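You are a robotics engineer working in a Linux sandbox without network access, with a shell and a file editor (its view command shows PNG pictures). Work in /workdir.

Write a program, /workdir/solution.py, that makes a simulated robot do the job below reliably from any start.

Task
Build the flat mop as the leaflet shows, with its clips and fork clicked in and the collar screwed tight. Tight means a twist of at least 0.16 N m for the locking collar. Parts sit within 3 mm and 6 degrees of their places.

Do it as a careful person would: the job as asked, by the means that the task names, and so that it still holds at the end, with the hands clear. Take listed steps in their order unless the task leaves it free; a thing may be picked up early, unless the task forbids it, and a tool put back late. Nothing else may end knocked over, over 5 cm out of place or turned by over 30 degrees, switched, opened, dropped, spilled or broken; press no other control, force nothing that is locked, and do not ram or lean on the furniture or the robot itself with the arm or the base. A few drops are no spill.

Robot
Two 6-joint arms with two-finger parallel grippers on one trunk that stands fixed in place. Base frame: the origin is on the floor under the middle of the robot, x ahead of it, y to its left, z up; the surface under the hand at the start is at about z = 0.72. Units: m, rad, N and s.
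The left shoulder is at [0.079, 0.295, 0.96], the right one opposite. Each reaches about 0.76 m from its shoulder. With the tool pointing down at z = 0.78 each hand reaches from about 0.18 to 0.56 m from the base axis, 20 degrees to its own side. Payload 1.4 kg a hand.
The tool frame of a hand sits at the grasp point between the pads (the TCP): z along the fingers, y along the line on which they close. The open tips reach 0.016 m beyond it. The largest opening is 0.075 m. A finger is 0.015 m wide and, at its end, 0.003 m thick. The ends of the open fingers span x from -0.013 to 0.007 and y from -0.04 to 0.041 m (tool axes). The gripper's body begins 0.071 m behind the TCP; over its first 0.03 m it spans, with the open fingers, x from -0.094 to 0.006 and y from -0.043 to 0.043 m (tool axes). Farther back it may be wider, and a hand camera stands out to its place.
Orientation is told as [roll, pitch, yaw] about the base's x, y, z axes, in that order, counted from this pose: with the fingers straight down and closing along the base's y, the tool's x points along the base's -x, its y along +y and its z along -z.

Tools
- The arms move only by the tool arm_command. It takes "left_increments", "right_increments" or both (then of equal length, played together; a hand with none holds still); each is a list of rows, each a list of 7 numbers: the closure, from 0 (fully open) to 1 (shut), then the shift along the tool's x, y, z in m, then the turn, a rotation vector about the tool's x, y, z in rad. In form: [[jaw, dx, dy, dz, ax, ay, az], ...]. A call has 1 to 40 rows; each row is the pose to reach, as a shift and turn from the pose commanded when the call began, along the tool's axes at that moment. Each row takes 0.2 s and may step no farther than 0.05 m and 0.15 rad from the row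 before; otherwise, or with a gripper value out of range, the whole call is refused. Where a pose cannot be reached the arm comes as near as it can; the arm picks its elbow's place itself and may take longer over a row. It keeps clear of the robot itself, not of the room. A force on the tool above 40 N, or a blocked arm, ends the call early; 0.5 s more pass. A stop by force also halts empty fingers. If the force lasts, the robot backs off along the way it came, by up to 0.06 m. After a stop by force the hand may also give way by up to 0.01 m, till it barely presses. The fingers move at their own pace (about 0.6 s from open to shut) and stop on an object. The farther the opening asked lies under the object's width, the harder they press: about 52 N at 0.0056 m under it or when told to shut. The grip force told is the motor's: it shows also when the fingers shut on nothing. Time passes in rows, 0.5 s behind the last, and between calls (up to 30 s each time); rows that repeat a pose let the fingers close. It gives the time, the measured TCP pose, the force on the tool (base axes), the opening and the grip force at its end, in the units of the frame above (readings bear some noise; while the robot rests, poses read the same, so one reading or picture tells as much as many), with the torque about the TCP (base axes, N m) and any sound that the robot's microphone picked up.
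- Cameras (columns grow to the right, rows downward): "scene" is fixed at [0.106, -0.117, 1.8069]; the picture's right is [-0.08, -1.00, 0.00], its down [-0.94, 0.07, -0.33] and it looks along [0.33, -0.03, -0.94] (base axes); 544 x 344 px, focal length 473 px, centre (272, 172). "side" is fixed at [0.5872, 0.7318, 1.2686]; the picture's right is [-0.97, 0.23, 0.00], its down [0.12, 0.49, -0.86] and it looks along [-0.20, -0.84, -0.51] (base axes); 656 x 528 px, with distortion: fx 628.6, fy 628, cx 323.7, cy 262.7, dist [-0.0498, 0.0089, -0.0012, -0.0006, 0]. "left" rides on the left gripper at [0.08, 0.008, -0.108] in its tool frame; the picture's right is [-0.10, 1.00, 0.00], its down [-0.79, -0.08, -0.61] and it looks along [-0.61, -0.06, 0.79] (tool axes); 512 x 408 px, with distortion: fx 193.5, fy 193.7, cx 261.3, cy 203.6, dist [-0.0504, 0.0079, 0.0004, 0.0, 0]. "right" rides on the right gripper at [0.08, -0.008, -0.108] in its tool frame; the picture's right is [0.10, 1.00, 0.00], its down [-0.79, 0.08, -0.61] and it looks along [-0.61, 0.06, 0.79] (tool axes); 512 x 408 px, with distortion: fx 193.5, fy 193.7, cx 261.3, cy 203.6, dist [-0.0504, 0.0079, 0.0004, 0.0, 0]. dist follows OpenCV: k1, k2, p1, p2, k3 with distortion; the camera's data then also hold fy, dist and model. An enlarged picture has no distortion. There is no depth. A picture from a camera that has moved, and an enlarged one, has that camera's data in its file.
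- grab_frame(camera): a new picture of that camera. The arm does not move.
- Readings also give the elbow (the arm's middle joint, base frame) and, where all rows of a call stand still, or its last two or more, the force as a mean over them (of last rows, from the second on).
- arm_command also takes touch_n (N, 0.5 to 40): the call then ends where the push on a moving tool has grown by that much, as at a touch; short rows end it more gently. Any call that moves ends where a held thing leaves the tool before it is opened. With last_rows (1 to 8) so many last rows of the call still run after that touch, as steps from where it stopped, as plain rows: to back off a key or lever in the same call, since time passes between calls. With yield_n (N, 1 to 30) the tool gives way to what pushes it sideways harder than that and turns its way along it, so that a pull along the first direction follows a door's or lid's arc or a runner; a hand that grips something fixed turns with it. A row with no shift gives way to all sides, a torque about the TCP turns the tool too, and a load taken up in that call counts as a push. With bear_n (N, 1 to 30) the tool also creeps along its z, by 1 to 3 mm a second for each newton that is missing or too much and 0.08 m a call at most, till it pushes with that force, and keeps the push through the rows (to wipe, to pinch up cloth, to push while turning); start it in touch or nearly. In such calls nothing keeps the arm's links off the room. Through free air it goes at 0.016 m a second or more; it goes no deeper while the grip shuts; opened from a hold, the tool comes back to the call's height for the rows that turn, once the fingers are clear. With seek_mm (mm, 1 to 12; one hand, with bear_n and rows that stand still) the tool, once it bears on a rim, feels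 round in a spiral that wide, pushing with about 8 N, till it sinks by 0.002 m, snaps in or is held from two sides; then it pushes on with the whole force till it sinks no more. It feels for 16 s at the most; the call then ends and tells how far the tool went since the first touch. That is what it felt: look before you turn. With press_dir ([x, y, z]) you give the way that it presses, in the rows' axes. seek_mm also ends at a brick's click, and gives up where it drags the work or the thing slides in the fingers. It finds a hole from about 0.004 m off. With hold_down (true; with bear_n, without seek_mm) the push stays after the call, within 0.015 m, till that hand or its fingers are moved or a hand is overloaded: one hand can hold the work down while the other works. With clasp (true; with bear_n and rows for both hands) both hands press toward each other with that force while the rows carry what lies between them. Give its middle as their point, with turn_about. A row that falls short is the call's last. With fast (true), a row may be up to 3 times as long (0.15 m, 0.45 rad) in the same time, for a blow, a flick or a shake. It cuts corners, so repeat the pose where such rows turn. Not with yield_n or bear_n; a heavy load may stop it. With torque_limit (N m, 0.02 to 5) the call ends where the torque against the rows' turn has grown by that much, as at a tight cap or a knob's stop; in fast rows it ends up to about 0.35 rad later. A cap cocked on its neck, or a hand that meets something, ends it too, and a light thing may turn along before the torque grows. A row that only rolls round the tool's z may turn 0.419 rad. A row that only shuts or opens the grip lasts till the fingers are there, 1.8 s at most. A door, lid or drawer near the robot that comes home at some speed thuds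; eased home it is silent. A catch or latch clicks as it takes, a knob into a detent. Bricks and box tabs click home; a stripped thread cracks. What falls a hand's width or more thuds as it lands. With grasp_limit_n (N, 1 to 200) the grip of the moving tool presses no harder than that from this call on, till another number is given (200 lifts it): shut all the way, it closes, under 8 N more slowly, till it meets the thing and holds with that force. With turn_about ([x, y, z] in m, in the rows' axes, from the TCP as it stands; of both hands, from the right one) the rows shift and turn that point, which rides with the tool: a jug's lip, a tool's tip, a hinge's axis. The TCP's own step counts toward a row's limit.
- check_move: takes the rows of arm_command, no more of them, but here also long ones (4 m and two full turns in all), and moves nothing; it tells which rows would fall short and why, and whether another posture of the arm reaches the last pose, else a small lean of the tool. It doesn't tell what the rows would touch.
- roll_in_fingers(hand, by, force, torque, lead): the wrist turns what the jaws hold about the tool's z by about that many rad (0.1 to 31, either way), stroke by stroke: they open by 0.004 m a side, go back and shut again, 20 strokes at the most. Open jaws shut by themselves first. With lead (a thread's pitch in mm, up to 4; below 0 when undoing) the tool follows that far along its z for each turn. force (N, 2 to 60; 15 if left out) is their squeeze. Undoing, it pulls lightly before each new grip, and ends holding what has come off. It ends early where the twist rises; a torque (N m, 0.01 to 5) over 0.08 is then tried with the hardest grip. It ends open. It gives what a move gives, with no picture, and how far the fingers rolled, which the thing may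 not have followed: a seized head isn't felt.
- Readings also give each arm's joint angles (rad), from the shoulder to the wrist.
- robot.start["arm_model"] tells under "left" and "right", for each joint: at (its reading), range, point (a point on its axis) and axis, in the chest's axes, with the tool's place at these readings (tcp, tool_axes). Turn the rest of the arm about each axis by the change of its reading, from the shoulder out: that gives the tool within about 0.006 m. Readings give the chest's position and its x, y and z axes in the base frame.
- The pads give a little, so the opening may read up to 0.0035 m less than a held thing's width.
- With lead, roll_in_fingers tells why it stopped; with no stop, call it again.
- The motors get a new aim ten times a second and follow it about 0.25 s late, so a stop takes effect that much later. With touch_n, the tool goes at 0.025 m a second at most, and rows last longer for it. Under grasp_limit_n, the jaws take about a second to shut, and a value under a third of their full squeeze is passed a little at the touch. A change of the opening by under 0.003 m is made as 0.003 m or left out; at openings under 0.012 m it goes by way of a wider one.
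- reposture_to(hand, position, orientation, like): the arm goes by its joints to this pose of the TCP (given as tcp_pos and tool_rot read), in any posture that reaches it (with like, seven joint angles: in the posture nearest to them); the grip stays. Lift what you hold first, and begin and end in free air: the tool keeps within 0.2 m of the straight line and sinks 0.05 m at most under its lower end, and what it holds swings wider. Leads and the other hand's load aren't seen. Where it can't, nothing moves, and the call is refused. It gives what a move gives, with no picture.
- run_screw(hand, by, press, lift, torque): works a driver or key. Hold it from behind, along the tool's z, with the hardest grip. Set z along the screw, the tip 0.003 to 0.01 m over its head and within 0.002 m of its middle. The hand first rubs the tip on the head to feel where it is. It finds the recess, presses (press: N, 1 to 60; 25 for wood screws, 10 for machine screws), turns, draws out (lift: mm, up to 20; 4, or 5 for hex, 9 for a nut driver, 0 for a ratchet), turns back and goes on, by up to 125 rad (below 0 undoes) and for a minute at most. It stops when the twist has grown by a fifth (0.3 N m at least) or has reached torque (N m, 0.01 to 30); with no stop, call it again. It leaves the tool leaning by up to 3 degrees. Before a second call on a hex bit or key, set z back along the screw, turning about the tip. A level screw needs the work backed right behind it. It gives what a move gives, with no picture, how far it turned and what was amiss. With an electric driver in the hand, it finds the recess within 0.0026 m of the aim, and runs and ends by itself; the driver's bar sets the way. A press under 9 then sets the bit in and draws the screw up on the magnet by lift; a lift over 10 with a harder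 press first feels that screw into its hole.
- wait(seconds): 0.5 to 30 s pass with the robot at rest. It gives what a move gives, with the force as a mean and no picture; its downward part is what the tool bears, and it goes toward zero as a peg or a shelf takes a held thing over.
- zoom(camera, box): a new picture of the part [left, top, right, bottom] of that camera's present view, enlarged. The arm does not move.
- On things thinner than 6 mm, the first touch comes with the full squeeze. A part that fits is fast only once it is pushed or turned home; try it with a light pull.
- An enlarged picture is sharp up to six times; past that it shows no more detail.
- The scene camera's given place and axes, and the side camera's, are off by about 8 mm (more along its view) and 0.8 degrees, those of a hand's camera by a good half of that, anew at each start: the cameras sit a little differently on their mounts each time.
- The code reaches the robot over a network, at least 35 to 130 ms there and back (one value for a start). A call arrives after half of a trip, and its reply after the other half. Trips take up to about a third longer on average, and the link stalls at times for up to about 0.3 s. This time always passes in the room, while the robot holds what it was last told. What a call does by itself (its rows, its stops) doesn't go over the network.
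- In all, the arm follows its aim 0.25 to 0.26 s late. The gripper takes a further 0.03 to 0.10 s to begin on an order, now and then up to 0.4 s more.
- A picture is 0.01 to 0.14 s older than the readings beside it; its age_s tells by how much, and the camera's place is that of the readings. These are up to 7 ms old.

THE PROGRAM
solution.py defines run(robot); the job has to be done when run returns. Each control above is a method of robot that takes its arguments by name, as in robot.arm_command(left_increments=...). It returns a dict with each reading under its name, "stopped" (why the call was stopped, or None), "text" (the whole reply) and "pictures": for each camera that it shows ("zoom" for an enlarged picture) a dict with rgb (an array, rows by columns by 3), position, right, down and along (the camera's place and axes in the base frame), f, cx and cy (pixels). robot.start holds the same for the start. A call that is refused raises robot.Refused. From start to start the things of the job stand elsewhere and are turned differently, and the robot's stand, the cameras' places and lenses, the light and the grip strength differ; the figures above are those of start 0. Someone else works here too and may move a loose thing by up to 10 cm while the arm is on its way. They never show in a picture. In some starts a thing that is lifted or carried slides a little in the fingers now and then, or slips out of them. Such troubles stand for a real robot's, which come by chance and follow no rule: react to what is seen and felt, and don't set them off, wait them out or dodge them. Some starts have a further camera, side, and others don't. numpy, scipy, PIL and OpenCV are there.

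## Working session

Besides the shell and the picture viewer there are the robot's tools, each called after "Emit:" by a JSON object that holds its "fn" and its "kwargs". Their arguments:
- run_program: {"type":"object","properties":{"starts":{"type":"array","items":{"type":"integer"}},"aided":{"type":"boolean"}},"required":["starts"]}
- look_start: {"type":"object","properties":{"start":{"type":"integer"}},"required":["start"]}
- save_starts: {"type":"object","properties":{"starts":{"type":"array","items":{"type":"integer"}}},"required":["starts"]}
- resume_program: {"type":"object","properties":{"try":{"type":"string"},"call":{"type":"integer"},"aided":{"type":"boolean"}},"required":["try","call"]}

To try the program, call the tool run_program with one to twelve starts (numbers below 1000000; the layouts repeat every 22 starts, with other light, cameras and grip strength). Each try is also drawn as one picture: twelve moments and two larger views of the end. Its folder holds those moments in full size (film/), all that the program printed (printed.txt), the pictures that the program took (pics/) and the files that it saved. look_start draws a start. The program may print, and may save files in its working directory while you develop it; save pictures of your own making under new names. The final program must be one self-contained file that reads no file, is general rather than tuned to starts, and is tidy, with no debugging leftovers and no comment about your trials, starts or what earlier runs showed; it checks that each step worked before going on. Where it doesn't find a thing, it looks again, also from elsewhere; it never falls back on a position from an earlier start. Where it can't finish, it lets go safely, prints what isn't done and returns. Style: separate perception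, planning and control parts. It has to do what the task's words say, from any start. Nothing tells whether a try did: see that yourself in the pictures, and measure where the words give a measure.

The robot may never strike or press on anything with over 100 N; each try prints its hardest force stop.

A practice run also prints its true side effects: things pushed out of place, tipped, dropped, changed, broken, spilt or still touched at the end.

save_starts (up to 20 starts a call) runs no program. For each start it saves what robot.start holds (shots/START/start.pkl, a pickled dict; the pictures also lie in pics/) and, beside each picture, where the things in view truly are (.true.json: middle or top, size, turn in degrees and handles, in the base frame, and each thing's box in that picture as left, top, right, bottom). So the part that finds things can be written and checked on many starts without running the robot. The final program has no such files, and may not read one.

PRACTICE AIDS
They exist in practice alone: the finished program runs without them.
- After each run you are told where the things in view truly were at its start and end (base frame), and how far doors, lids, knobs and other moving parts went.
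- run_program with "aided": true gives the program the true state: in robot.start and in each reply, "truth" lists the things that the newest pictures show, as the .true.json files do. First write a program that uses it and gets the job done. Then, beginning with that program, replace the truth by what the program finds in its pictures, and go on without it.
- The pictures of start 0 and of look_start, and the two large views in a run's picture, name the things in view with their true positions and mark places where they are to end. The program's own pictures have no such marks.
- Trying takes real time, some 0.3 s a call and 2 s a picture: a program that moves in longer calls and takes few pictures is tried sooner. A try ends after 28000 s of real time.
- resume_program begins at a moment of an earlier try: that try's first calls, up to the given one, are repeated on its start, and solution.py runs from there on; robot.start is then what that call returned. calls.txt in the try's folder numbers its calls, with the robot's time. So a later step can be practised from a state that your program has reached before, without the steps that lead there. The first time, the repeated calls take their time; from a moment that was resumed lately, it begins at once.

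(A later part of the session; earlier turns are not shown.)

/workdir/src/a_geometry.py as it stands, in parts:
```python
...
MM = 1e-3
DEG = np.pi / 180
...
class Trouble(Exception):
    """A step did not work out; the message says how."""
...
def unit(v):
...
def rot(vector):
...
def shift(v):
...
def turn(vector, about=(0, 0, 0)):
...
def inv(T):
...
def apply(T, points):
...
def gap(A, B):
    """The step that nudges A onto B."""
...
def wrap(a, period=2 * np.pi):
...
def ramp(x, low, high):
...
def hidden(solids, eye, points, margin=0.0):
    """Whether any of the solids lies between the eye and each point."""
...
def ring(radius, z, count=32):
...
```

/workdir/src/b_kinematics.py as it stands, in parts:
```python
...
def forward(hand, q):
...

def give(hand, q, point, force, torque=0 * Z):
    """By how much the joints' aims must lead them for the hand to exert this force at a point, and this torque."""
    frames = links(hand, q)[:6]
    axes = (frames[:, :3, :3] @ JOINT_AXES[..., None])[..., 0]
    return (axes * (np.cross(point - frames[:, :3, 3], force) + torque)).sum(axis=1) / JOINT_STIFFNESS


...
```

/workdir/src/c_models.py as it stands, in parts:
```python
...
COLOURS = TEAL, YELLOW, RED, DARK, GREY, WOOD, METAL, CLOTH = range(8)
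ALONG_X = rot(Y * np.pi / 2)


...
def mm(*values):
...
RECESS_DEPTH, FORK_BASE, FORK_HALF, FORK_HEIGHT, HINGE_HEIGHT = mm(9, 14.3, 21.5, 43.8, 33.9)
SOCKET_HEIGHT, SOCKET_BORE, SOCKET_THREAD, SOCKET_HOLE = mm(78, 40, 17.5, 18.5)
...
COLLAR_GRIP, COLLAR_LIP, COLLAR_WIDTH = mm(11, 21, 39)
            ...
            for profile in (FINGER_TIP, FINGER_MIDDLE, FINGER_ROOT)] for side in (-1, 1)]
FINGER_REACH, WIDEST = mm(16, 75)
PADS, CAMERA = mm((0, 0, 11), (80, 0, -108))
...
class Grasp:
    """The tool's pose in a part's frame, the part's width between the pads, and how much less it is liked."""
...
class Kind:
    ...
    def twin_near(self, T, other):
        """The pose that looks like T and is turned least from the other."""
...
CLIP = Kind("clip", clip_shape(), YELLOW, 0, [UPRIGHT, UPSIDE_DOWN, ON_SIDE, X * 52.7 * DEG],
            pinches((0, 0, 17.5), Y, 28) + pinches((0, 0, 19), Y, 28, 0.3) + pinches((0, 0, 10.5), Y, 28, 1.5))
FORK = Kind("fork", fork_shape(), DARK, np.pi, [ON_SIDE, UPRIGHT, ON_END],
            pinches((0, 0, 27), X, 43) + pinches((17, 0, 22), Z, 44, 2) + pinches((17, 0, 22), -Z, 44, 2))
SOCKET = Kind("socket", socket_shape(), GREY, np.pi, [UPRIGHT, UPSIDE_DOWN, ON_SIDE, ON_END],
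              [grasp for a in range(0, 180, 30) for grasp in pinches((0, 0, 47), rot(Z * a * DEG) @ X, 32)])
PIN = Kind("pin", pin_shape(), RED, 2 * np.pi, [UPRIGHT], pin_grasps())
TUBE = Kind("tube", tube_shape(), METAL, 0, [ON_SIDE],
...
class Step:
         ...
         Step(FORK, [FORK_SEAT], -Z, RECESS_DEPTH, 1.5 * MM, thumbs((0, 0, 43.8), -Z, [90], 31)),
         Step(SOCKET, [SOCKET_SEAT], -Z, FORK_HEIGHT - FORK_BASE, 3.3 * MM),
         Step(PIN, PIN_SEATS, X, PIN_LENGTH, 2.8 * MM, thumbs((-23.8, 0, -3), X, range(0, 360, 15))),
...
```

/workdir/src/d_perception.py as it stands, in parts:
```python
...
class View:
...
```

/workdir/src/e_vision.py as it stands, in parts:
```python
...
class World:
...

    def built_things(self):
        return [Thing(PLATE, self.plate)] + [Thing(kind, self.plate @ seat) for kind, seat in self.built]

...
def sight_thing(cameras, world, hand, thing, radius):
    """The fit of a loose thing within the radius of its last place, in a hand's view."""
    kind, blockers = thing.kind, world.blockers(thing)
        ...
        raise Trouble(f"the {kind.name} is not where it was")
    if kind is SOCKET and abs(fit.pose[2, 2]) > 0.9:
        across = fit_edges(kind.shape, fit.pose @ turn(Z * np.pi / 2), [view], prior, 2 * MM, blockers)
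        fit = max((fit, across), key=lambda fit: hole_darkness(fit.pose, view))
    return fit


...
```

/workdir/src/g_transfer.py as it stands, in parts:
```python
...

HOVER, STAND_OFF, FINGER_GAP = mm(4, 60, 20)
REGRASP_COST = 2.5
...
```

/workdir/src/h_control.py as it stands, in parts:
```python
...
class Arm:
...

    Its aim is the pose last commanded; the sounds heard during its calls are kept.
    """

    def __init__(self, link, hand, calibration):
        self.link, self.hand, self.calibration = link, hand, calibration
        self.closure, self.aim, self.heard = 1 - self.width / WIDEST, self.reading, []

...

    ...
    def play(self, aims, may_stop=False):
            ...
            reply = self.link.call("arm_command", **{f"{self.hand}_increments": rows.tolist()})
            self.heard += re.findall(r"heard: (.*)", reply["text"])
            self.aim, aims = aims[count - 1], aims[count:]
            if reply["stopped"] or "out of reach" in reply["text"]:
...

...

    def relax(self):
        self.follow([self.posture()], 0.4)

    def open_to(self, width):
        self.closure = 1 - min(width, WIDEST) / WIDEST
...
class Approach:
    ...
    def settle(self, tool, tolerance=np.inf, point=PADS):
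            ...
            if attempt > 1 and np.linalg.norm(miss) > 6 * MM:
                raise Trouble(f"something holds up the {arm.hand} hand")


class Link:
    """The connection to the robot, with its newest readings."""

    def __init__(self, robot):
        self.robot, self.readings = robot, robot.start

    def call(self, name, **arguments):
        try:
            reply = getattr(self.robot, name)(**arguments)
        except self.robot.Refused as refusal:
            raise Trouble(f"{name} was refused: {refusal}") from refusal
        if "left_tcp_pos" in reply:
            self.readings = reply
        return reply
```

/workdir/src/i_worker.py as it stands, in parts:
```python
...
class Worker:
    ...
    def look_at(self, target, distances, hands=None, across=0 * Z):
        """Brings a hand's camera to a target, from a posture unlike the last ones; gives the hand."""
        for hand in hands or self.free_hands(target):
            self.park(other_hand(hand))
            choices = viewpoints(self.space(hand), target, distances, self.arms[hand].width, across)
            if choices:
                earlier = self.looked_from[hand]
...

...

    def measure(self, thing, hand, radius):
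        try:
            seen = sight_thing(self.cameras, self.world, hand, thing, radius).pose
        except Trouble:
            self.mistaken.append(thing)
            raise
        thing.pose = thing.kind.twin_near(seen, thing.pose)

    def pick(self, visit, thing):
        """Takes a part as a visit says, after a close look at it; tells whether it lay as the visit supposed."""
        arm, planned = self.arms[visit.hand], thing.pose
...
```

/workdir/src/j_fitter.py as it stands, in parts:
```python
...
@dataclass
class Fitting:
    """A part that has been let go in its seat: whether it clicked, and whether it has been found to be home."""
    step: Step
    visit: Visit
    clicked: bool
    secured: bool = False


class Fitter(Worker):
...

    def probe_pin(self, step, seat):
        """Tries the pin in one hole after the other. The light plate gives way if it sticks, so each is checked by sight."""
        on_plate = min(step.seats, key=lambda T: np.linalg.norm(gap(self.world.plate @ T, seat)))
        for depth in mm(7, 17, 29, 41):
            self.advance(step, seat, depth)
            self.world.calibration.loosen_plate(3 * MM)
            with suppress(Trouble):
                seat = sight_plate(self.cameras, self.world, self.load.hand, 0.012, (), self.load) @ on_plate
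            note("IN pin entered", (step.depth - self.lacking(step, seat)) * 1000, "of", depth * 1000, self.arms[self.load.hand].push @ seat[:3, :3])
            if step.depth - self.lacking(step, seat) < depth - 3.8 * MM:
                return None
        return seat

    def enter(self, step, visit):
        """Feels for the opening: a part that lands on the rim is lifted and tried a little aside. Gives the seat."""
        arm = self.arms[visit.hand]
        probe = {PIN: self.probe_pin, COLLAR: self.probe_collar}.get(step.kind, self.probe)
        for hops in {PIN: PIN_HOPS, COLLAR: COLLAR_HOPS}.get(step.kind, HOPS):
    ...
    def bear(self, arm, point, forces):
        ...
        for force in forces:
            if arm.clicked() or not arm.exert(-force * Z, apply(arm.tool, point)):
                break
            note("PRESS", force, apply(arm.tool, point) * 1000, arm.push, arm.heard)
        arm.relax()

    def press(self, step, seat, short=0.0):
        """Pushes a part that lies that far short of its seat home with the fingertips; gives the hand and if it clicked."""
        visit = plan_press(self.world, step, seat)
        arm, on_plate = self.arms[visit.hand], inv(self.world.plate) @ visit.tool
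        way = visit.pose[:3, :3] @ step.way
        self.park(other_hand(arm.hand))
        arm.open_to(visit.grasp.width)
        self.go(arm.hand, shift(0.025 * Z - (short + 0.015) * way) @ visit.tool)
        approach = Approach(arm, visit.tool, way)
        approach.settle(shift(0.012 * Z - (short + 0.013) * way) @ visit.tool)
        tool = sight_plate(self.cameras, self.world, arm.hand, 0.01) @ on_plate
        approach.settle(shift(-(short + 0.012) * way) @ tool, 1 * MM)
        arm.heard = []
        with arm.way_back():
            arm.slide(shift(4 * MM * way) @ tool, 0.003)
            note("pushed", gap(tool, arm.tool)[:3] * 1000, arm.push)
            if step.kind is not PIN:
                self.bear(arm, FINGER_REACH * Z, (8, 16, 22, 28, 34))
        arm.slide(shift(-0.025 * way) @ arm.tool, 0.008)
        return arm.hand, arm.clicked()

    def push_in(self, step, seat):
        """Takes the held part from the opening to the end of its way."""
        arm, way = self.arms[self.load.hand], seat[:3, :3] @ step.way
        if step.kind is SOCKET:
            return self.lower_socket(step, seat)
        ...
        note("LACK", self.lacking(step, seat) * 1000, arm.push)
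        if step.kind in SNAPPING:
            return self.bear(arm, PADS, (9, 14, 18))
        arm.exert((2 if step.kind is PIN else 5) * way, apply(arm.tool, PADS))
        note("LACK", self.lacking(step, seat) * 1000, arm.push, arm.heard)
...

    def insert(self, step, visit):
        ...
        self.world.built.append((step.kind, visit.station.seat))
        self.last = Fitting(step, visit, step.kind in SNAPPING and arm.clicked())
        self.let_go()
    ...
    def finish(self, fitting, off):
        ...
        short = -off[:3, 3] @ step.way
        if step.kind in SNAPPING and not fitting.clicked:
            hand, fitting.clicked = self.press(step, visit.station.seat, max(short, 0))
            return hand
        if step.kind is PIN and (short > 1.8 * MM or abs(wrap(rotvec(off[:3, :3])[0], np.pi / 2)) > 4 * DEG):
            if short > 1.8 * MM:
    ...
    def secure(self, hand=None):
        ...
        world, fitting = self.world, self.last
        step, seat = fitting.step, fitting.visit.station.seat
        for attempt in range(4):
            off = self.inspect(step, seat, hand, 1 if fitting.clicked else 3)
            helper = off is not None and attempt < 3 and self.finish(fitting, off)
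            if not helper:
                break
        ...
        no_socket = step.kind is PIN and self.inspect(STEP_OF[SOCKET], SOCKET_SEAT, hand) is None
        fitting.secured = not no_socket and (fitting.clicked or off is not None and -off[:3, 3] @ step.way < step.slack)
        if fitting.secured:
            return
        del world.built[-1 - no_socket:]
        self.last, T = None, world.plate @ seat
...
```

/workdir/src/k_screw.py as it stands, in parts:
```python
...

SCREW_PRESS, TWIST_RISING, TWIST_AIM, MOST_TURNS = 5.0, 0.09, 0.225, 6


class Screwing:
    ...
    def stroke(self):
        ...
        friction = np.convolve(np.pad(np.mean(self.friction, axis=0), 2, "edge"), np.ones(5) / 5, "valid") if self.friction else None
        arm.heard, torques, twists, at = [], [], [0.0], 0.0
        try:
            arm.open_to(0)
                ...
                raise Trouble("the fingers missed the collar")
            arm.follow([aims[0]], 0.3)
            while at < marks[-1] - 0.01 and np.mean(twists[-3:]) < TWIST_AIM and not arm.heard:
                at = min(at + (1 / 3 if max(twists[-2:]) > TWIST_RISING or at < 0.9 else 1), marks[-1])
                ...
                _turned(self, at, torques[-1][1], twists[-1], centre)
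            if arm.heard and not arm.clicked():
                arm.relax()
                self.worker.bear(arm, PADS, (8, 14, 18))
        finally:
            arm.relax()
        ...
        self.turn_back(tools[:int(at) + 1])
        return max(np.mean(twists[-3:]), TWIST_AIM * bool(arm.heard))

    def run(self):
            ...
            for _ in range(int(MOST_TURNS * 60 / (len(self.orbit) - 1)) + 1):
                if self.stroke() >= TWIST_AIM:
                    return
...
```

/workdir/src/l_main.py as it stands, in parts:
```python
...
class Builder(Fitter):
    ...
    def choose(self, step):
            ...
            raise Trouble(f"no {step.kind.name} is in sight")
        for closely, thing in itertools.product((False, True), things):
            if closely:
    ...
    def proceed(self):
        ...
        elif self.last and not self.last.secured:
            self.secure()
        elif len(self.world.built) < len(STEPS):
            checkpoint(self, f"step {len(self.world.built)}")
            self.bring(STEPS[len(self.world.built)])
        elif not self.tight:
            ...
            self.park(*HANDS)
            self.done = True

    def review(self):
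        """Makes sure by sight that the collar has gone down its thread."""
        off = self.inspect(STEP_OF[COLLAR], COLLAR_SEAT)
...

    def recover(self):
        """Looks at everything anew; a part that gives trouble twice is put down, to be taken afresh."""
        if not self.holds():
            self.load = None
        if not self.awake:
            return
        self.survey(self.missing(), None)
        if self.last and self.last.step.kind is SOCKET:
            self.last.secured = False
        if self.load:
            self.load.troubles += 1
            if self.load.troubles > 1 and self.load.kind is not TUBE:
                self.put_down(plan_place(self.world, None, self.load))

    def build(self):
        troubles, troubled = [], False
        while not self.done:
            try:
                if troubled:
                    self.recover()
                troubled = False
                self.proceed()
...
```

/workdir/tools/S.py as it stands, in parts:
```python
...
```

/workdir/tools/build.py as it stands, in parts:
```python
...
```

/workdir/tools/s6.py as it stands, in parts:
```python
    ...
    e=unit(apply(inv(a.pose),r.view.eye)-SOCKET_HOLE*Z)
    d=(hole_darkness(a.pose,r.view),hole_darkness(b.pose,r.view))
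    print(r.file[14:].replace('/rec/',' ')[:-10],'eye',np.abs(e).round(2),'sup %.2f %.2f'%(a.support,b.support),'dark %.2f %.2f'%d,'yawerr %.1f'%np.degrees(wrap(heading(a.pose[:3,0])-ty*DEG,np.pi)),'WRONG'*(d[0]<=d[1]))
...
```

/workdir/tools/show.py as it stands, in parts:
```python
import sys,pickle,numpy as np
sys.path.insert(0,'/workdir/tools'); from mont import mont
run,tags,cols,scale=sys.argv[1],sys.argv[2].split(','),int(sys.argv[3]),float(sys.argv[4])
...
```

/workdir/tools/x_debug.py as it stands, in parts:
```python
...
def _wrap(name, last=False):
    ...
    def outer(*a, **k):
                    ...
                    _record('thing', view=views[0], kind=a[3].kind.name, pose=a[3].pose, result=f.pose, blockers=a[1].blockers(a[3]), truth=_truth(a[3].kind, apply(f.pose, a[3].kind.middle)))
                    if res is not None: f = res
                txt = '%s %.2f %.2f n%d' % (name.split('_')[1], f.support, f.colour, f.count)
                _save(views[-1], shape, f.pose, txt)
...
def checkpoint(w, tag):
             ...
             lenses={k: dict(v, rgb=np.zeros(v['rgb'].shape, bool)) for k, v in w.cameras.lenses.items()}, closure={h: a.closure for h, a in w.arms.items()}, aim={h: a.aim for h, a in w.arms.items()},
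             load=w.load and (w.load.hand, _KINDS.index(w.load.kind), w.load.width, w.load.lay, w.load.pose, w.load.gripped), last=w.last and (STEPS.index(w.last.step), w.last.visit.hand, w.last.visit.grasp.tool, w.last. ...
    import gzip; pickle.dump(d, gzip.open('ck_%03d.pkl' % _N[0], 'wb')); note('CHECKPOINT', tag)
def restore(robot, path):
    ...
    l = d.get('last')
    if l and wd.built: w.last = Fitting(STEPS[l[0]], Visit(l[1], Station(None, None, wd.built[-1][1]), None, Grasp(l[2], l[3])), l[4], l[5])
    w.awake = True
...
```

```bash
cd /workdir; cat > /tmp/e.py <<'E'
import sys; sys.path.insert(0,'/workdir/tools')
from ed import *
# ---- sounds, lead
sub('h_control', '''    Its aim is the pose last commanded; the sounds heard during its calls are kept.
''', '''    Its aim is the pose last commanded. Its lead is how far the joints' aims had to be ahead of them, against
    weight and friction, at the last stop in free air.
''')
sub('h_control', "self.closure, self.aim, self.heard = 1 - self.width / WIDEST, self.reading, []", "self.closure, self.aim, self.lead = 1 - self.width / WIDEST, self.reading, np.zeros(6)")
sub('h_control', '''            self.heard += re.findall(r"heard: (.*)", reply["text"])\n''', '')
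define('h_control', 'exert', '''
    def exert(self, force, point):
        """Leans on what the hand touches so as to exert about this force at a point; tells whether the arm could."""
        q = self.posture()
        return self.follow([q + self.lead + give(self.hand, q, point, force)], 0.3, may_stop=True)
''', 4)
define('h_control', 'relax', '''
    def relax(self):
        self.follow([self.posture() + self.lead], 0.4)
''', 4)
define('h_control', 'clicked', '', 4)
sub('h_control', '''                raise Trouble(f"something holds up the {arm.hand} hand")
''', '''                raise Trouble(f"something holds up the {arm.hand} hand")
        arm.lead = np.mean(self.leads[-2:], axis=0)
        note("   lead", arm.lead * 1000, "run", np.sign(self.run_up), "q", goal, (arm.aim - arm.reading)[:3, 3] * 1000)
''')
define('h_control', 'Link', '''
class Link:
    """The connection to the robot, with its newest readings and whether the last catch heard took or gave way."""

    def __init__(self, robot):
        self.robot, self.readings, self.latched = robot, robot.start, False

    def call(self, name, **arguments):
        try:
            reply = getattr(self.robot, name)(**arguments)
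        except self.robot.Refused as refusal:
            raise Trouble(f"{name} was refused: {refusal}") from refusal
        for sound in re.findall("snap|click|pop", " ".join(re.findall("heard: (.*)", reply["text"]))):
            self.latched = sound != "pop"
        if "left_tcp_pos" in reply:
            self.readings = reply
        return reply
''')
sub('b_kinematics', '''def give(hand, q, point, force, torque=0 * Z):
    """By how much the joints' aims must lead them for the hand to exert this force at a point, and this torque."""''', '''def give(hand, q, point, force):
    """By how much the joints' aims must lead them for the hand to exert this force at a point."""''')
sub('b_kinematics', "(axes * (np.cross(point - frames[:, :3, 3], force) + torque))", "(axes * np.cross(point - frames[:, :3, 3], force))")

# ---- fitter
define('j_fitter', 'Fitting', '''
class Fitting:
    """A part that has been let go in its seat, and whether it has been found to be home."""
    step: Step
    visit: Visit
    secured: bool = False
''')
sub('j_fitter', "if arm.clicked() or not arm.exert", "if self.link.latched or not arm.exert")
sub('j_fitter', 'arm.push, arm.heard)', 'arm.push, self.link.latched)', 0)
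define('j_fitter', 'press', '''
    def press(self, step, seat, short=0.0):
        """Pushes on a part that lies that far short of its seat, with the fingertips or by a pinch; gives the hand."""
        visit = plan_press(self.world, step, seat)
        arm, on_plate = self.arms[visit.hand], inv(self.world.plate) @ visit.tool
        way = visit.pose[:3, :3] @ step.way
        self.park(other_hand(arm.hand))
        arm.open_to(visit.grasp.width)
        self.go(arm.hand, shift(0.025 * Z - (short + 0.015) * way) @ visit.tool)
        approach = Approach(arm, visit.tool, way)
        approach.settle(shift(0.012 * Z - (short + 0.013) * way) @ visit.tool)
        tool = sight_plate(self.cameras, self.world, arm.hand, 0.01) @ on_plate
        approach.settle(shift(-(short + 0.012) * way) @ tool, 1 * MM)
        with arm.way_back(visit.grasp.width):
            arm.slide(shift(4 * MM * way) @ tool, 0.003)
            note("pushed", gap(tool, arm.tool)[:3] * 1000, arm.push)
            if step.kind is SOCKET:
                arm.open_to(0)
            if step.kind is not PIN:
                self.bear(arm, FINGER_REACH * Z, (8, 16, 22, 28, 34))
            if step.kind is SOCKET:
                arm.open_to(visit.grasp.width)
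        arm.slide(shift(-0.025 * way) @ arm.tool, 0.008)
        return arm.hand
''', 4)
sub('j_fitter', "return self.bear(arm, PADS, (9, 14, 18))", "return self.bear(arm, PADS, (9, 14, 18, 22))")
sub('j_fitter', '''        arm.heard = []
        seat = self.enter(step, visit)''', '''        if step.kind in SNAPPING:
            self.link.latched = False
        seat = self.enter(step, visit)''')
sub('j_fitter', "Fitting(step, visit, step.kind in SNAPPING and arm.clicked())", "Fitting(step, visit)")
sub('j_fitter', '''        if step.kind in SNAPPING and not fitting.clicked:
            hand, fitting.clicked = self.press(step, visit.station.seat, max(short, 0))
            return hand
''', '''        if step.kind in SNAPPING and not self.link.latched:
            return self.press(step, visit.station.seat, max(short, 0))
''')
sub('j_fitter', '''        step, seat = fitting.step, fitting.visit.station.seat
        for attempt in range(4):
            off = self.inspect(step, seat, hand, 1 if fitting.clicked else 3)
''', '''        step, seat = fitting.step, fitting.visit.station.seat
        for attempt in range(4):
            clicked = step.kind in SNAPPING and self.link.latched
            off = self.inspect(step, seat, hand, 1 if clicked else 3)
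''')
sub('j_fitter', '''(fitting.clicked or off is not None and -off[:3, 3] @ step.way < step.slack)
        if fitting.secured:
            return
''', '''(clicked or off is not None and -off[:3, 3] @ step.way < step.slack)
        if fitting.secured:
            self.link.latched |= step.kind in SNAPPING
            return
''')
define('j_fitter', 'probe_pin', '''
    def probe_pin(self, step, seat):
        """Steers the pin through one hole after the other. The light plate gives way if it sticks, so this goes by sight."""
        arm, lag = self.arms[self.load.hand], 0.0
        on_plate = min(step.seats, key=lambda T: np.linalg.norm(gap(self.world.plate @ T, seat)))
        at_mouth = shift((self.lacking(step, seat) - step.depth) * step.way) @ inv(seat) @ arm.tool
        for depth in mm(6, 12, 20, 29, 35, 40, 45):
            arm.slide(seat @ shift((depth - lag) * step.way) @ at_mouth, 0.003)
            self.world.calibration.loosen_plate(3 * MM)
            with suppress(Trouble):
                seat = sight_plate(self.cameras, self.world, arm.hand, 0.012, (), self.load) @ on_plate
            before, lag = lag, depth - step.depth + self.lacking(step, seat)
            note("IN pin", depth * 1000, "lag", lag * 1000, arm.push @ seat[:3, :3], gap(np.eye(4), inv(seat) @ arm.tool @ self.load.pose) * np.r_[[1000] * 3, [1 / DEG] * 3])
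            if lag > max(4.2 * MM, before + 2.5 * MM):
                return None
        return seat
''', 4)
s=open('/workdir/src/j_fitter.py').read()
s+='''
    def refasten(self):
        """Presses the fork, which has been heard to come loose, back in through the socket."""
        for _ in range(3):
            if not self.link.latched:
                self.press(STEP_OF[SOCKET], SOCKET_SEAT)
        self.link.latched = True
'''
open('/workdir/src/j_fitter.py','w').write(s)
sub('g_transfer', "HOVER, STAND_OFF, FINGER_GAP = mm(4, 60, 20)", "HOVER, STAND_OFF = mm(4, 60)")
sub('c_models', "FINGER_REACH, WIDEST = mm(16, 75)", "FINGER_REACH, WIDEST, FINGER_GAP = mm(16, 75, 20)")
sub('c_models', "Step(SOCKET, [SOCKET_SEAT], -Z, FORK_HEIGHT - FORK_BASE, 3.3 * MM),", """Step(SOCKET, [SOCKET_SEAT], -Z, FORK_HEIGHT - FORK_BASE, 3.3 * MM,
              [Grasp(grasp.tool, grasp.width + FINGER_GAP) for grasp in SOCKET.grasps]),""")

# ---- screwing
sub('k_screw', "        arm.heard, torques, twists, at = [], [], [0.0], 0.0\n", "        link, torques, twists, at = self.worker.link, [], [0.0], 0.0\n")
sub('k_screw', '''            arm.follow([aims[0]], 0.3)
''', '''            if not link.latched:
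                self.worker.bear(arm, PADS, REFASTENING)
            link.latched = True
            arm.follow([aims[0]], 0.3)
''')
sub('k_screw', " and not arm.heard:", " and link.latched:")
sub('k_screw', '''            if arm.heard and not arm.clicked():
                arm.relax()
                self.worker.bear(arm, PADS, (8, 14, 18))
''', '''                arm.lead = self.leads[round(at)]
            if not link.latched:
                twists.append(3 * TWIST_AIM)
                arm.relax()
                self.worker.bear(arm, PADS, REFASTENING)
''')
sub('k_screw', "return max(np.mean(twists[-3:]), TWIST_AIM * bool(arm.heard))", "return np.mean(twists[-3:])")
sub('k_screw', "5.0, 0.09, 0.225, 6\n", "5.0, 0.09, 0.225, 6\nREFASTENING = 8, 14, 18, 22\n")

# ---- main
sub('l_main', '''            self.secure()
''', '''            self.secure()
        elif not self.link.latched and self.load is None and self.world.has(SOCKET) and not self.world.has(COLLAR):
            self.refasten()
''')
sub('e_vision', '''    def built_things(self):''', '''    def has(self, kind):
        return any(kind is fitted for fitted, _ in self.built)

    def built_things(self):''')
E
python /tmp/e.py; grep -n "heard\|clicked" src/*.py tools/x_debug.py | cut -c1-200; sed -n 45,85p src/k_screw.py
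```

```text
src/h_control.py:153:    """The connection to the robot, with its newest readings and whether the last catch heard took or gave way."""
src/h_control.py:163:        for sound in re.findall("snap|click|pop", " ".join(re.findall("heard: (.*)", reply["text"]))):
src/j_fitter.py:287:            clicked = step.kind in SNAPPING and self.link.latched
src/j_fitter.py:288:            off = self.inspect(step, seat, hand, 1 if clicked else 3)
src/j_fitter.py:294:        fitting.secured = not no_socket and (clicked or off is not None and -off[:3, 3] @ step.way < step.slack)
src/j_fitter.py:309:        """Presses the fork, which has been heard to come loose, back in through the socket."""
tools/x_debug.py:95:             load=w.load and (w.load.hand, _KINDS.index(w.load.kind), w.load.width, w.load.lay, w.load.pose, w.load.gripped), last=w.last and (STEPS.index(w.last.step), w.last.visi
        self.arm.follow([self.arm.posture(tool) for tool in (*tools[::-4], tools[0])])

    def stroke(self):
        """Grips the collar, turns it as far as the hand can and lets it go; gives the last twist felt."""
        arm, tools = self.arm, self.sight()
        self.approach.settle(tools[0], 0.8 * MM)
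        centre, marks = apply(tools[0], PADS), np.arange(len(tools))
        aims = np.array([q + lead + give(arm.hand, q, centre, -SCREW_PRESS * Z)
                         for q, lead in zip(map(arm.posture, tools), self.leads)])
        friction = np.convolve(np.pad(np.mean(self.friction, axis=0), 2, "edge"), np.ones(5) / 5, "valid") if self.friction else None
        link, torques, twists, at = self.worker.link, [], [0.0], 0.0
        try:
            arm.open_to(0)
            if abs(arm.width + 1.5 * MM - COLLAR_WIDTH) > 3 * MM:
                raise Trouble("the fingers missed the collar")
            if not link.latched:
                self.worker.bear(arm, PADS, REFASTENING)
            link.latched = True
            arm.follow([aims[0]], 0.3)
            while at < marks[-1] - 0.01 and np.mean(twists[-3:]) < TWIST_AIM and link.latched:
                at = min(at + (1 / 3 if max(twists[-2:]) > TWIST_RISING or at < 0.9 else 1), marks[-1])
                arm.play([forward(arm.hand, [np.interp(at, marks, column) for column in aims.T])] * 4)
                lever = np.cross(arm.tool[:3, 3] - centre, arm.read("wrist_force"))
                torques.append((at, arm.read("torque")[2] + lever[2]))
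                twists.append(0.0 if friction is None else torques[-1][1] - np.interp(at, marks, friction))
                _turned(self, at, torques[-1][1], twists[-1], centre)
                arm.lead = self.leads[round(at)]
            if not link.latched:
                twists.append(3 * TWIST_AIM)
                arm.relax()
                self.worker.bear(arm, PADS, REFASTENING)
        finally:
            arm.relax()
            arm.open_to(COLLAR_WIDTH + FINGER_GAP)
        if max(np.convolve(twists, np.ones(3) / 3)) < TWIST_RISING:
            self.friction.append(np.interp(marks, *np.transpose(torques)))
        self.turn_back(tools[:int(at) + 1])
        return np.mean(twists[-3:])

    def run(self):
        """Turns the collar till it is tight."""
```

```bash
cd /workdir; cat > /tmp/a.py <<'E'
import glob,re,numpy as np
np.set_printoptions(precision=2,suppress=True,linewidth=220)
for f in sorted(glob.glob('/workdir/runs/03*/log.txt')):
    t=np.array([[float(x) for x in m] for m in re.findall(r'\]   t (\S+) (\S+) tw (\S+)',open(f).read())])
    if not len(t): continue
    cut=np.flatnonzero(np.diff(t[:,0])<0)+1
    S=np.split(t,cut)
    print(f[14:-8],len(S),'strokes; first',len(S[0]),'mean %.3f max3 %.3f min3 %.3f'%(S[0][:,1].mean(),np.convolve(S[0][:,1],np.ones(3)/3,'valid').max(),np.convolve(S[0][:,1],np.ones(3)/3,'valid').min()),'max free tw %.3f'%max([np.convolve(s[:,2],np.ones(3)/3,'valid').max() for s in S[1:-2]] or [0]),'last tw',S[-1][-6:,2])
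E
python /tmp/a.py
```

```text
031_start10 10 strokes; first 22 mean 0.079 max3 0.112 min3 0.055 max free tw 0.045 last tw [0.18 0.17 0.22 0.19 0.22 0.27]
031_start11 10 strokes; first 22 mean 0.076 max3 0.113 min3 0.027 max free tw 0.044 last tw [0.13 0.14 0.16 0.21 0.25 0.23]
031_start13 8 strokes; first 26 mean 0.068 max3 0.097 min3 0.014 max free tw 0.034 last tw [0.14 0.14 0.15 0.17 0.25 0.28]
031_start14 15 strokes; first 15 mean 0.069 max3 0.101 min3 0.052 max free tw 0.042 last tw [0.03 0.18 0.19 0.22 0.24 0.24]
031_start9 19 strokes; first 12 mean 0.057 max3 0.083 min3 0.036 max free tw 0.050 last tw [0.12 0.16 0.24 0.24 0.26]
033_start22 9 strokes; first 23 mean 0.085 max3 0.107 min3 0.039 max free tw 0.030 last tw [0.16 0.15 0.07 0.19 0.26 0.29]
033_start23 10 strokes; first 22 mean 0.072 max3 0.102 min3 0.047 max free tw 0.039 last tw [0.15 0.21 0.23 0.23 0.23]
033_start24 16 strokes; first 14 mean 0.074 max3 0.101 min3 0.038 max free tw 0.046 last tw [0.15 0.22 0.21 0.23 0.21 0.24]
033_start25 10 strokes; first 22 mean 0.099 max3 0.138 min3 0.068 max free tw 0.041 last tw [0.03 0.19 0.21 0.23 0.26]
033_start27 10 strokes; first 22 mean 0.088 max3 0.105 min3 0.072 max free tw 0.042 last tw [0.13 0.17 0.23 0.27 0.21]
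```

```bash
cd /workdir; cat > /tmp/e.py <<'E'
import sys; sys.path.insert(0,'/workdir/tools')
from ed import *
define('k_screw','stroke','''
    def stroke(self):
        """Grips the collar, turns it as far as the hand can and lets it go; tells whether it has got tight."""
        arm, link, tools = self.arm, self.worker.link, self.sight()
        self.approach.settle(tools[0], 0.8 * MM)
        centre, marks = apply(tools[0], PADS), np.arange(len(tools))
        aims = np.array([q + lead + give(arm.hand, q, centre, -SCREW_PRESS * Z)
                         for q, lead in zip(map(arm.posture, tools), self.leads)])
        friction = np.mean(self.friction or [np.full(len(marks), USUAL_FRICTION)], axis=0)
        friction = np.convolve(np.pad(friction, 2, "edge"), np.ones(5) / 5, "valid")
        torques, twists, at = [], [0.0], 0.0
        try:
            arm.open_to(0)
            if abs(arm.width + 1.5 * MM - COLLAR_WIDTH) > 3 * MM:
                raise Trouble("the fingers missed the collar")
            self.refasten()
            arm.follow([aims[0]], 0.3)
            while not torques or at < marks[-1] - 0.01 and np.mean(twists[-3:]) < TWIST_AIM and link.latched:
                at = min(at + (1 / 3 if max(twists[-2:]) > TWIST_RISING or at < 0.9 else 1), marks[-1])
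                arm.play([forward(arm.hand, [np.interp(at, marks, column) for column in aims.T])] * 4)
                arm.lead = self.leads[round(at)]
                lever = np.cross(arm.tool[:3, 3] - centre, arm.read("wrist_force"))
                torques.append((at, arm.read("torque")[2] + lever[2]))
                twists.append(torques[-1][1] - np.interp(at, marks, friction))
                _turned(self, at, torques[-1][1], twists[-1], centre)
            tight = np.mean(twists[-3:]) >= TWIST_AIM or not link.latched and max(twists[-3:]) > 2 * TWIST_RISING
            self.refasten()
        finally:
            arm.relax()
            arm.open_to(COLLAR_WIDTH + FINGER_GAP)
        if not self.friction or max(np.convolve(twists, np.ones(3) / 3)) < TWIST_RISING:
            self.friction.append(np.interp(marks, *np.transpose(torques)))
        self.turn_back(tools[:int(at) + 1])
        return tight

    def refasten(self):
        """If the fork has been heard to come loose, presses it back in through the gripped collar."""
        if not self.worker.link.latched:
            self.arm.relax()
            self.worker.bear(self.arm, PADS, (8, 14, 18, 22))
''',4)
sub('k_screw', "if self.stroke() >= TWIST_AIM:", "if self.stroke():")
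sub('k_screw', "SCREW_PRESS, TWIST_RISING, TWIST_AIM, MOST_TURNS = 5.0, 0.09, 0.225, 6\nREFASTENING = 8, 14, 18, 22\n", "SCREW_PRESS, MOST_TURNS = 5.0, 6\nUSUAL_FRICTION, TWIST_RISING, TWIST_AIM = 0.1, 0.09, 0.225\n")
E
python /tmp/e.py
```

```text
(no output)
```

```bash
cd /workdir; cat > /tmp/e.py <<'E'
import sys; sys.path.insert(0,'/workdir/tools')
from ed import *
sub('k_screw', '''            self.refasten()
            arm.follow([aims[0]], 0.3)
            while not torques or at < marks[-1] - 0.01 and np.mean(twists[-3:]) < TWIST_AIM and link.latched:
''', '''            self.refasten()
            arm.follow([aims[0]], 0.3)
            latched = link.latched
            while at < marks[-1] - 0.01 and np.mean(twists[-3:]) < TWIST_AIM and link.latched >= latched:
''')
sub('k_screw', "or not link.latched and max(twists[-3:])", "or link.latched < latched and max(twists[-3:])")
define('j_fitter','refasten','''
    def refasten(self):
        """If the fork has been heard to come loose, presses it back in through the socket."""
        for _ in range(2):
            if not self.link.latched:
                self.press(STEP_OF[SOCKET], SOCKET_SEAT)
''',4)
sub('j_fitter','''            self.link.latched |= step.kind in SNAPPING
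            return
''','''            return self.refasten() if step.kind in (SOCKET, PIN, TUBE) else None
''')
sub('l_main', '''        elif not self.link.latched and self.load is None and self.world.has(SOCKET) and not self.world.has(COLLAR):
            self.refasten()
''','')
sub('e_vision', '''    def has(self, kind):
        return any(kind is fitted for fitted, _ in self.built)

''', '')
sub('l_main','''            self.done = True
''','''            self.done = True
            if not self.link.latched:
                print("Not done: click the fork in")
''')

# ---- socket orientation
define('e_search','hole_darkness','''
def hole_shown(T, view, blockers):
    """From -1 to 1, how surely the socket in this pose has its cross hole where the view should show it."""
    eye = apply(inv(T), view.eye)
    centre = np.array([np.sign(eye[0]) * 11.8 * MM, 0, SOCKET_HOLE])
    spots = [apply(T, centre + ring(r, 0, 12) @ ALONG_X.T) for r in mm(1.3, 5.5)]
    if hidden([*view.blockers, *blockers], view.eye, spots[0], 1 * MM).any() or not view.shows(view.project(spots[1])).all():
        return 0.0
    inside, around = (np.median(sample(view.tints[2], view.project(points))) for points in spots)
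    return (2 * ramp(around - inside, 0.08, 0.55) - 1) * ramp(abs(unit(eye - centre)[0]), 0.3, 0.7)
''')
sub('e_vision','''    if kind is SOCKET and abs(fit.pose[2, 2]) > 0.9:
        across = fit_edges(kind.shape, fit.pose @ turn(Z * np.pi / 2), [view], prior, 2 * MM, blockers)
        fit = max((fit, across), key=lambda fit: hole_darkness(fit.pose, view))
    return fit
''','''    if kind is SOCKET and abs(fit.pose[:3, 0] @ thing.pose[:3, 0]) < 0.7:
        fit = fit_edges(kind.shape, fit.pose @ QUARTER_TURN, [view], prior, 2 * MM, blockers)
    return fit.pose, view
''')
sub('e_vision','''    """The fit of a loose thing within the radius of its last place, in a hand's view."""''','''    """The pose of a loose thing within the radius of its last place, and the hand's view that shows it.

    The socket looks much the same after a quarter turn, and is taken to be turned as before.
    """''')
sub('c_models',"ALONG_X = rot(Y * np.pi / 2)\n","ALONG_X, QUARTER_TURN = rot(Y * np.pi / 2), turn(Z * np.pi / 2)\n")
define('i_worker','examine','''
    def examine(self, thing, across=0 * Z):
        """Measures a loose thing's pose from nearby; gives the view."""
        hand = self.look_at(thing.middle, (0.17, 0.21, 0.26, 0.32, 0.4), across=across)
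        return self.measure(thing, hand, 0.025)

    def orient(self, socket):
        """Finds which way an upright socket's cross hole runs, which shows only from the side."""
        evidence, blockers = 0.0, self.world.blockers(socket)
        for _ in range(5):
            view = self.examine(socket, across=Z)
            evidence += hole_shown(socket.pose, view, blockers) - hole_shown(socket.pose @ QUARTER_TURN, view, blockers)
            note("HOLE", evidence, np.abs(unit(apply(inv(socket.pose), view.eye))))
            if abs(evidence) > 1.2:
                break
        if evidence < 0:
            socket.pose = socket.pose @ QUARTER_TURN
''',4)
define('i_worker','measure','''
    def measure(self, thing, hand, radius):
        try:
            seen, view = sight_thing(self.cameras, self.world, hand, thing, radius)
        except Trouble:
            self.mistaken.append(thing)
            raise
        thing.pose = thing.kind.twin_near(seen, thing.pose)
        return view
''',4)
sub('l_main','''        for closely, thing in itertools.product((False, True), things):''','''        if self.purpose(step, SOCKET, things[0].pose):
            self.orient(things[0])
        for closely, thing in itertools.product((False, True), things):''')

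# debug tools
sub('tools/x_debug.py',"if res is not None: f = res\n","if res is not None: f = min((x[0] for x in _FITS), key=lambda f: np.abs(f.pose - res[0]).max())\n")
sub('tools/x_debug.py',"w.last.clicked, w.last.secured))","w.link.latched, w.last.secured), latched=w.link.latched)")
sub('tools/x_debug.py',"Grasp(l[2], l[3])), l[4], l[5])","Grasp(l[2], l[3])), l[5])\n    w.link.latched = d.get('latched', True)")
E
python /tmp/e.py; cat > /tmp/a.py <<'E'
from D import *
import re
n=0
for run in sorted(glob.glob('/workdir/runs/03[0-3]_*')):
    cks=sorted(glob.glob(run+'/ck_*.pkl'))
    w=ckworld(cks[0][14:]); w=w[0] if isinstance(w,tuple) else w
    so=[t for t in w.loose if t.kind is SOCKET]
    if not so: continue
    print(run[14:],so[0].middle,[len(viewpoints(sp,so[0].middle,(0.17, 0.21, 0.26, 0.32, 0.4),0.05,Z)) for sp in spaces_for(w)])
E
tools/py /tmp/a.py; cat tools/p1.py | head -40
```

```text
from D import *
import sys
def world_from(n):
    th=[]
    for f in glob.glob(f'/workdir/shots/{n}/pics/*.true.json'):
        for t in json.load(open(f))['things']:
            if t['name'] in KN and not any(np.allclose(t['centre'],u['centre']) and t['name']==u['name'] for u in th): th.append(t)
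    c=Calibration(); w=World(c)
    for t in th:
        k=KN[t['name']]; T=tpose(t)
        if k is PIN: T=turn(Z*np.pi,t['centre'])@T
        if k is PLATE: c.loosen_plate(0,T)
        elif k is STAND: w.stand=Thing(k,T)
        else: w.loose.append(Thing(k,T,out=(0.06 if k is TUBE else 0.03)*Z))
    if not w.stand:
        tb=[t for t in w.loose if t.kind is TUBE]
        w.stand=Thing(STAND,shift((*tb[0].pose[:2,3],TABLE_Z)) if tb else shift((0.4,-0.5,TABLE_Z)))
    w.bare=(GRID[...,0]>0.2)&(GRID[...,0]<0.63)&(GRID[...,1]>-0.55)&(GRID[...,1]<0.25); w.wall=-0.62
    return w
LAST=[]
_fv=Transfer.first_visit
def fv(self,*a,**k):
    r=_fv(self,*a,**k); LAST[:]=[self]; return r
Transfer.first_visit=fv
def chain():
    tr=LAST[0]; out=[]
    for v in tr.chain:
        sp=min(tr.spaces[0].calibration.posture(v.hand,T)[1] for T in Transfer.ways(v.tool[None],v.station.out[None])[0])
        out.append(v.hand[0]+'%d'%(np.degrees(np.arccos(-v.tool[2,2].clip(-1,1)))*np.sign(-v.tool[2,0]))+('!%d'%(sp*1000) if sp<0.022 else '')+('~%.0f'%(v.station.cost*10-20) if v.station.cost else ''))
    return ','.join(out)
if __name__=='__main__':
  for n in map(int,sys.argv[1:]):
    w=world_from(n); o=[]; t0=time.time()
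    for st in STEPS:
        ths=[t for t in w.loose if t.kind is st.kind]
        if not ths: w.built.append((st.kind,w.free_seats(st)[0])); o.append('?'); continue
        th=ths[0]
        try:
            plan_pick(w,st,th); seat=LAST[0].chain[-1].station.seat; o.append(st.kind.name[:2]+':'+chain())
        except Trouble:Traceback (most recent call last):
  File "/tmp/a.py", line 6, in <module>
    w=ckworld(cks[0][14:]); w=w[0] if isinstance(w,tuple) else w
              ~~~^^^
IndexError: list index out of range
```

```bash
cd /workdir; ls shots | tr '\n' ' '; cat > /tmp/a.py <<'E'
from p1 import *
for n in sorted(map(int,os.listdir('/workdir/shots')))[:22]:
    w=world_from(n)
    so=[t for t in w.loose if t.kind is SOCKET]
    if not so: continue
    w.loose=[t for t in w.loose if t.kind not in (CLIP,FORK)]
    out=[]
    for sp in spaces_for(w):
        v=viewpoints(sp,so[0].middle,(0.17, 0.21, 0.26, 0.32, 0.4),0.05,Z)
        if v:
            eye=apply(inv(so[0].pose),np.array([apply(forward(sp.hand,q),CAMERA) for q in v])); az=np.unwrap(np.sort(np.arctan2(eye[:,1],eye[:,0])))
            out.append((len(v),'d %.2f'%np.linalg.norm(eye,axis=1).mean(),'az %.0f'%np.degrees(np.ptp(wrap(az-az[len(az)//2])))))
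        else: out.append(0)
    print(n,so[0].middle,out)
E
tools/py /tmp/a.py
```

```text
0 1 10 11 12 13 14 15 16 17 18 19 2 3 4 5 6 7 8 9 0 [ 0.645 -0.103  0.759] [(39, 'd 0.27', 'az 59'), (56, 'd 0.26', 'az 78')]
1 [ 0.461 -0.096  0.759] [(61, 'd 0.26', 'az 125'), (48, 'd 0.26', 'az 156')]
2 [ 0.305 -0.205  0.759] [(30, 'd 0.26', 'az 56'), (8, 'd 0.25', 'az 23')]
3 [ 0.653 -0.113  0.759] [(29, 'd 0.28', 'az 58'), (53, 'd 0.26', 'az 104')]
4 [ 0.417 -0.226  0.759] [(25, 'd 0.23', 'az 69'), (34, 'd 0.26', 'az 156')]
5 [ 0.645 -0.304  0.759] [(11, 'd 0.42', 'az 43'), (44, 'd 0.30', 'az 118')]
6 [ 0.628 -0.184  0.759] [(32, 'd 0.31', 'az 64'), (58, 'd 0.26', 'az 100')]
7 [ 0.421 -0.249  0.759] [(25, 'd 0.23', 'az 69'), (38, 'd 0.25', 'az 156')]
8 [0.581 0.    0.759] [(26, 'd 0.23', 'az 100'), (26, 'd 0.23', 'az 100')]
9 [ 0.532 -0.322  0.759] [(30, 'd 0.39', 'az 58'), (58, 'd 0.26', 'az 131')]
10 [ 0.457 -0.32   0.759] [(35, 'd 0.30', 'az 49'), (49, 'd 0.25', 'az 156')]
11 [ 0.414 -0.275  0.759] [(52, 'd 0.26', 'az 57'), (31, 'd 0.25', 'az 156')]
12 [ 0.576 -0.121  0.759] [(25, 'd 0.23', 'az 69'), (48, 'd 0.26', 'az 95')]
13 [ 0.576 -0.238  0.759] [(32, 'd 0.31', 'az 64'), (57, 'd 0.26', 'az 113')]
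14 [ 0.529 -0.49   0.759] [0, (47, 'd 0.26', 'az 98')]
15 [ 0.271 -0.532  0.759] [0, (41, 'd 0.29', 'az 131')]
16 [ 0.449 -0.364  0.759] [(27, 'd 0.38', 'az 44'), (47, 'd 0.25', 'az 150')]
17 [ 0.562 -0.376  0.759] [(10, 'd 0.42', 'az 43'), (55, 'd 0.26', 'az 134')]
18 [0.444 0.133 0.759] [(47, 'd 0.25', 'az 156'), (25, 'd 0.23', 'az 121')]
19 [ 0.653 -0.023  0.759] [(62, 'd 0.26', 'az 75'), (25, 'd 0.23', 'az 64')]
```

```bash
cd /workdir; cat > /tmp/e.py <<'E'
import sys; sys.path.insert(0,'/workdir/tools')
from ed import *
sub('i_worker','''        for hand in hands or self.free_hands(target):
            self.park(other_hand(hand))
            choices = viewpoints(self.space(hand), target, distances, self.arms[hand].width, across)
''','''        for direction, hand in itertools.product((across, 0 * Z), hands or self.free_hands(target)):
            self.park(other_hand(hand))
            choices = viewpoints(self.space(hand), target, distances, self.arms[hand].width, direction)
''')
s=open('/workdir/src/j_fitter.py').read()
i=s.index("        del world.built[-1 - no_socket:]"); j=s.index("    def refasten")
s=s[:i]+'''        self.unfit(step, off)
        if no_socket:
            self.unfit(STEP_OF[SOCKET], None)
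        if off is None:
            raise Trouble(f"the {step.kind.name} is not in its seat")
        if no_socket:
            self.pick(plan_pick(world, None, world.loose[-1]), world.loose[-1])
            raise Trouble("the socket has fallen out of the fork")

    def unfit(self, step, off):
        """Counts the part fitted last as loose again; off is its pose in its seat's frame, if that is known."""
        self.last, T = None, self.world.plate @ self.world.built.pop()[1]
        if off is not None:
            out = -(step.depth + off[:3, 3] @ step.way + 0.01) * T[:3, :3] @ step.way
            self.world.loose.append(Thing(step.kind, T @ off, out=out))

'''+s[j:]
open('/workdir/src/j_fitter.py','w').write(s)
define('l_main','recover','''
    def recover(self):
        """Looks at everything anew. A part that gives trouble twice is put down, to be taken afresh.

        If that is the pin, the socket may be at fault and is fitted anew.
        """
        if not self.holds():
            self.load = None
        if not self.awake:
            return
        self.survey(self.missing(), None)
        if self.last and self.last.step.kind is SOCKET:
            self.last.secured = False
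        if self.load:
            self.load.troubles += 1
            kind = self.load.kind
            if self.load.troubles > 1 and kind is not TUBE:
                self.put_down(plan_place(self.world, None, self.load))
                if kind is PIN and self.world.built[-1][0] is SOCKET:
                    self.unfit(STEP_OF[SOCKET], np.eye(4))
''',4)
E
python /tmp/e.py; sed -n 283,325p src/j_fitter.py; ls runs/033_start26/ck_* | tr '\n' ' '; grep -n "CHECKPOINT" runs/033_start26/log.txt | tail -22 | head -12
```

```text
        """Sees to it that the part fitted last is home. One that can't be got there counts as loose again."""
        world, fitting = self.world, self.last
        step, seat = fitting.step, fitting.visit.station.seat
        for attempt in range(4):
            clicked = step.kind in SNAPPING and self.link.latched
            off = self.inspect(step, seat, hand, 1 if clicked else 3)
            helper = off is not None and attempt < 3 and self.finish(fitting, off)
            if not helper:
                break
            hand = helper
        no_socket = step.kind is PIN and self.inspect(STEP_OF[SOCKET], SOCKET_SEAT, hand) is None
        fitting.secured = not no_socket and (clicked or off is not None and -off[:3, 3] @ step.way < step.slack)
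        if fitting.secured:
            return self.refasten() if step.kind in (SOCKET, PIN, TUBE) else None
        self.unfit(step, off)
        if no_socket:
            self.unfit(STEP_OF[SOCKET], None)
        if off is None:
            raise Trouble(f"the {step.kind.name} is not in its seat")
        if no_socket:
            self.pick(plan_pick(world, None, world.loose[-1]), world.loose[-1])
            raise Trouble("the socket has fallen out of the fork")

    def unfit(self, step, off):
        """Counts the part fitted last as loose again; off is its pose in its seat's frame, if that is known."""
        self.last, T = None, self.world.plate @ self.world.built.pop()[1]
        if off is not None:
            out = -(step.depth + off[:3, 3] @ step.way + 0.01) * T[:3, :3] @ step.way
            self.world.loose.append(Thing(step.kind, T @ off, out=out))

    def refasten(self):
        """If the fork has been heard to come loose, presses it back in through the socket."""
        for _ in range(2):
            if not self.link.latched:
                self.press(STEP_OF[SOCKET], SOCKET_SEAT)
runs/033_start26/ck_054.pkl runs/033_start26/ck_066.pkl runs/033_start26/ck_092.pkl runs/033_start26/ck_1025.pkl runs/033_start26/ck_1038.pkl runs/033_start26/ck_105.pkl runs/033_start26/ck_1184.pkl runs/033_start26/ck_1202.pkl runs/033_start26/ck_1335.pkl runs/033_start26/ck_1362.pkl runs/033_start26/ck_1374.pkl runs/033_start26/ck_148.pkl runs/033_start26/ck_1506.pkl runs/033_start26/ck_1524.pkl runs/033_start26/ck_161.pkl runs/033_start26/ck_1649.pkl runs/033_start26/ck_1676.pkl runs/033_start26/ck_1687.pkl runs/033_start26/ck_1826.pkl runs/033_start26/ck_1844.pkl runs/033_start26/ck_198.pkl runs/033_start26/ck_1988.pkl runs/033_start26/ck_230.pkl runs/033_start26/ck_263.pkl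 runs/033_start26/ck_319.pkl runs/033_start26/ck_336.pkl runs/033_start26/ck_348.pkl runs/033_start26/ck_365.pkl runs/033_start26/ck_376.pkl runs/033_start26/ck_510.pkl runs/033_start26/ck_529.pkl runs/033_start26/ck_659.pkl runs/033_start26/ck_686.pkl runs/033_start26/ck_698.pkl runs/033_start26/ck_844.pkl runs/033_start26/ck_863.pkl runs/033_start26/ck_998.pkl 1020:[844 83s] CHECKPOINT trouble
1035:[863 89s] CHECKPOINT step 6
1037:[863 89s] CHECKPOINT holding
1218:[998 99s] CHECKPOINT trouble
1241:[1025 106s] CHECKPOINT step 6
1256:[1038 107s] CHECKPOINT holding
1455:[1184 118s] CHECKPOINT trouble
1470:[1202 124s] CHECKPOINT step 6
1472:[1202 124s] CHECKPOINT holding
1652:[1335 134s] CHECKPOINT trouble
1675:[1362 142s] CHECKPOINT step 6
1689:[1374 142s] CHECKPOINT holding
```

```bash
cd /workdir; cat > tools/x_full.py <<'E'
@guarded
def run(robot):
    w = _W[0] = restore(robot, '/workdir/runs/033_start27/ck_394.pkl')
    visit = plan_place(w.world, STEP_OF[PIN], w.load)
    w.insert(STEP_OF[PIN], visit)
    w.secure(visit.hand)
E
python tools/build.py tools/x_debug.py tools/x_trace.py tools/x_full.py
```

```text
(no output)
```

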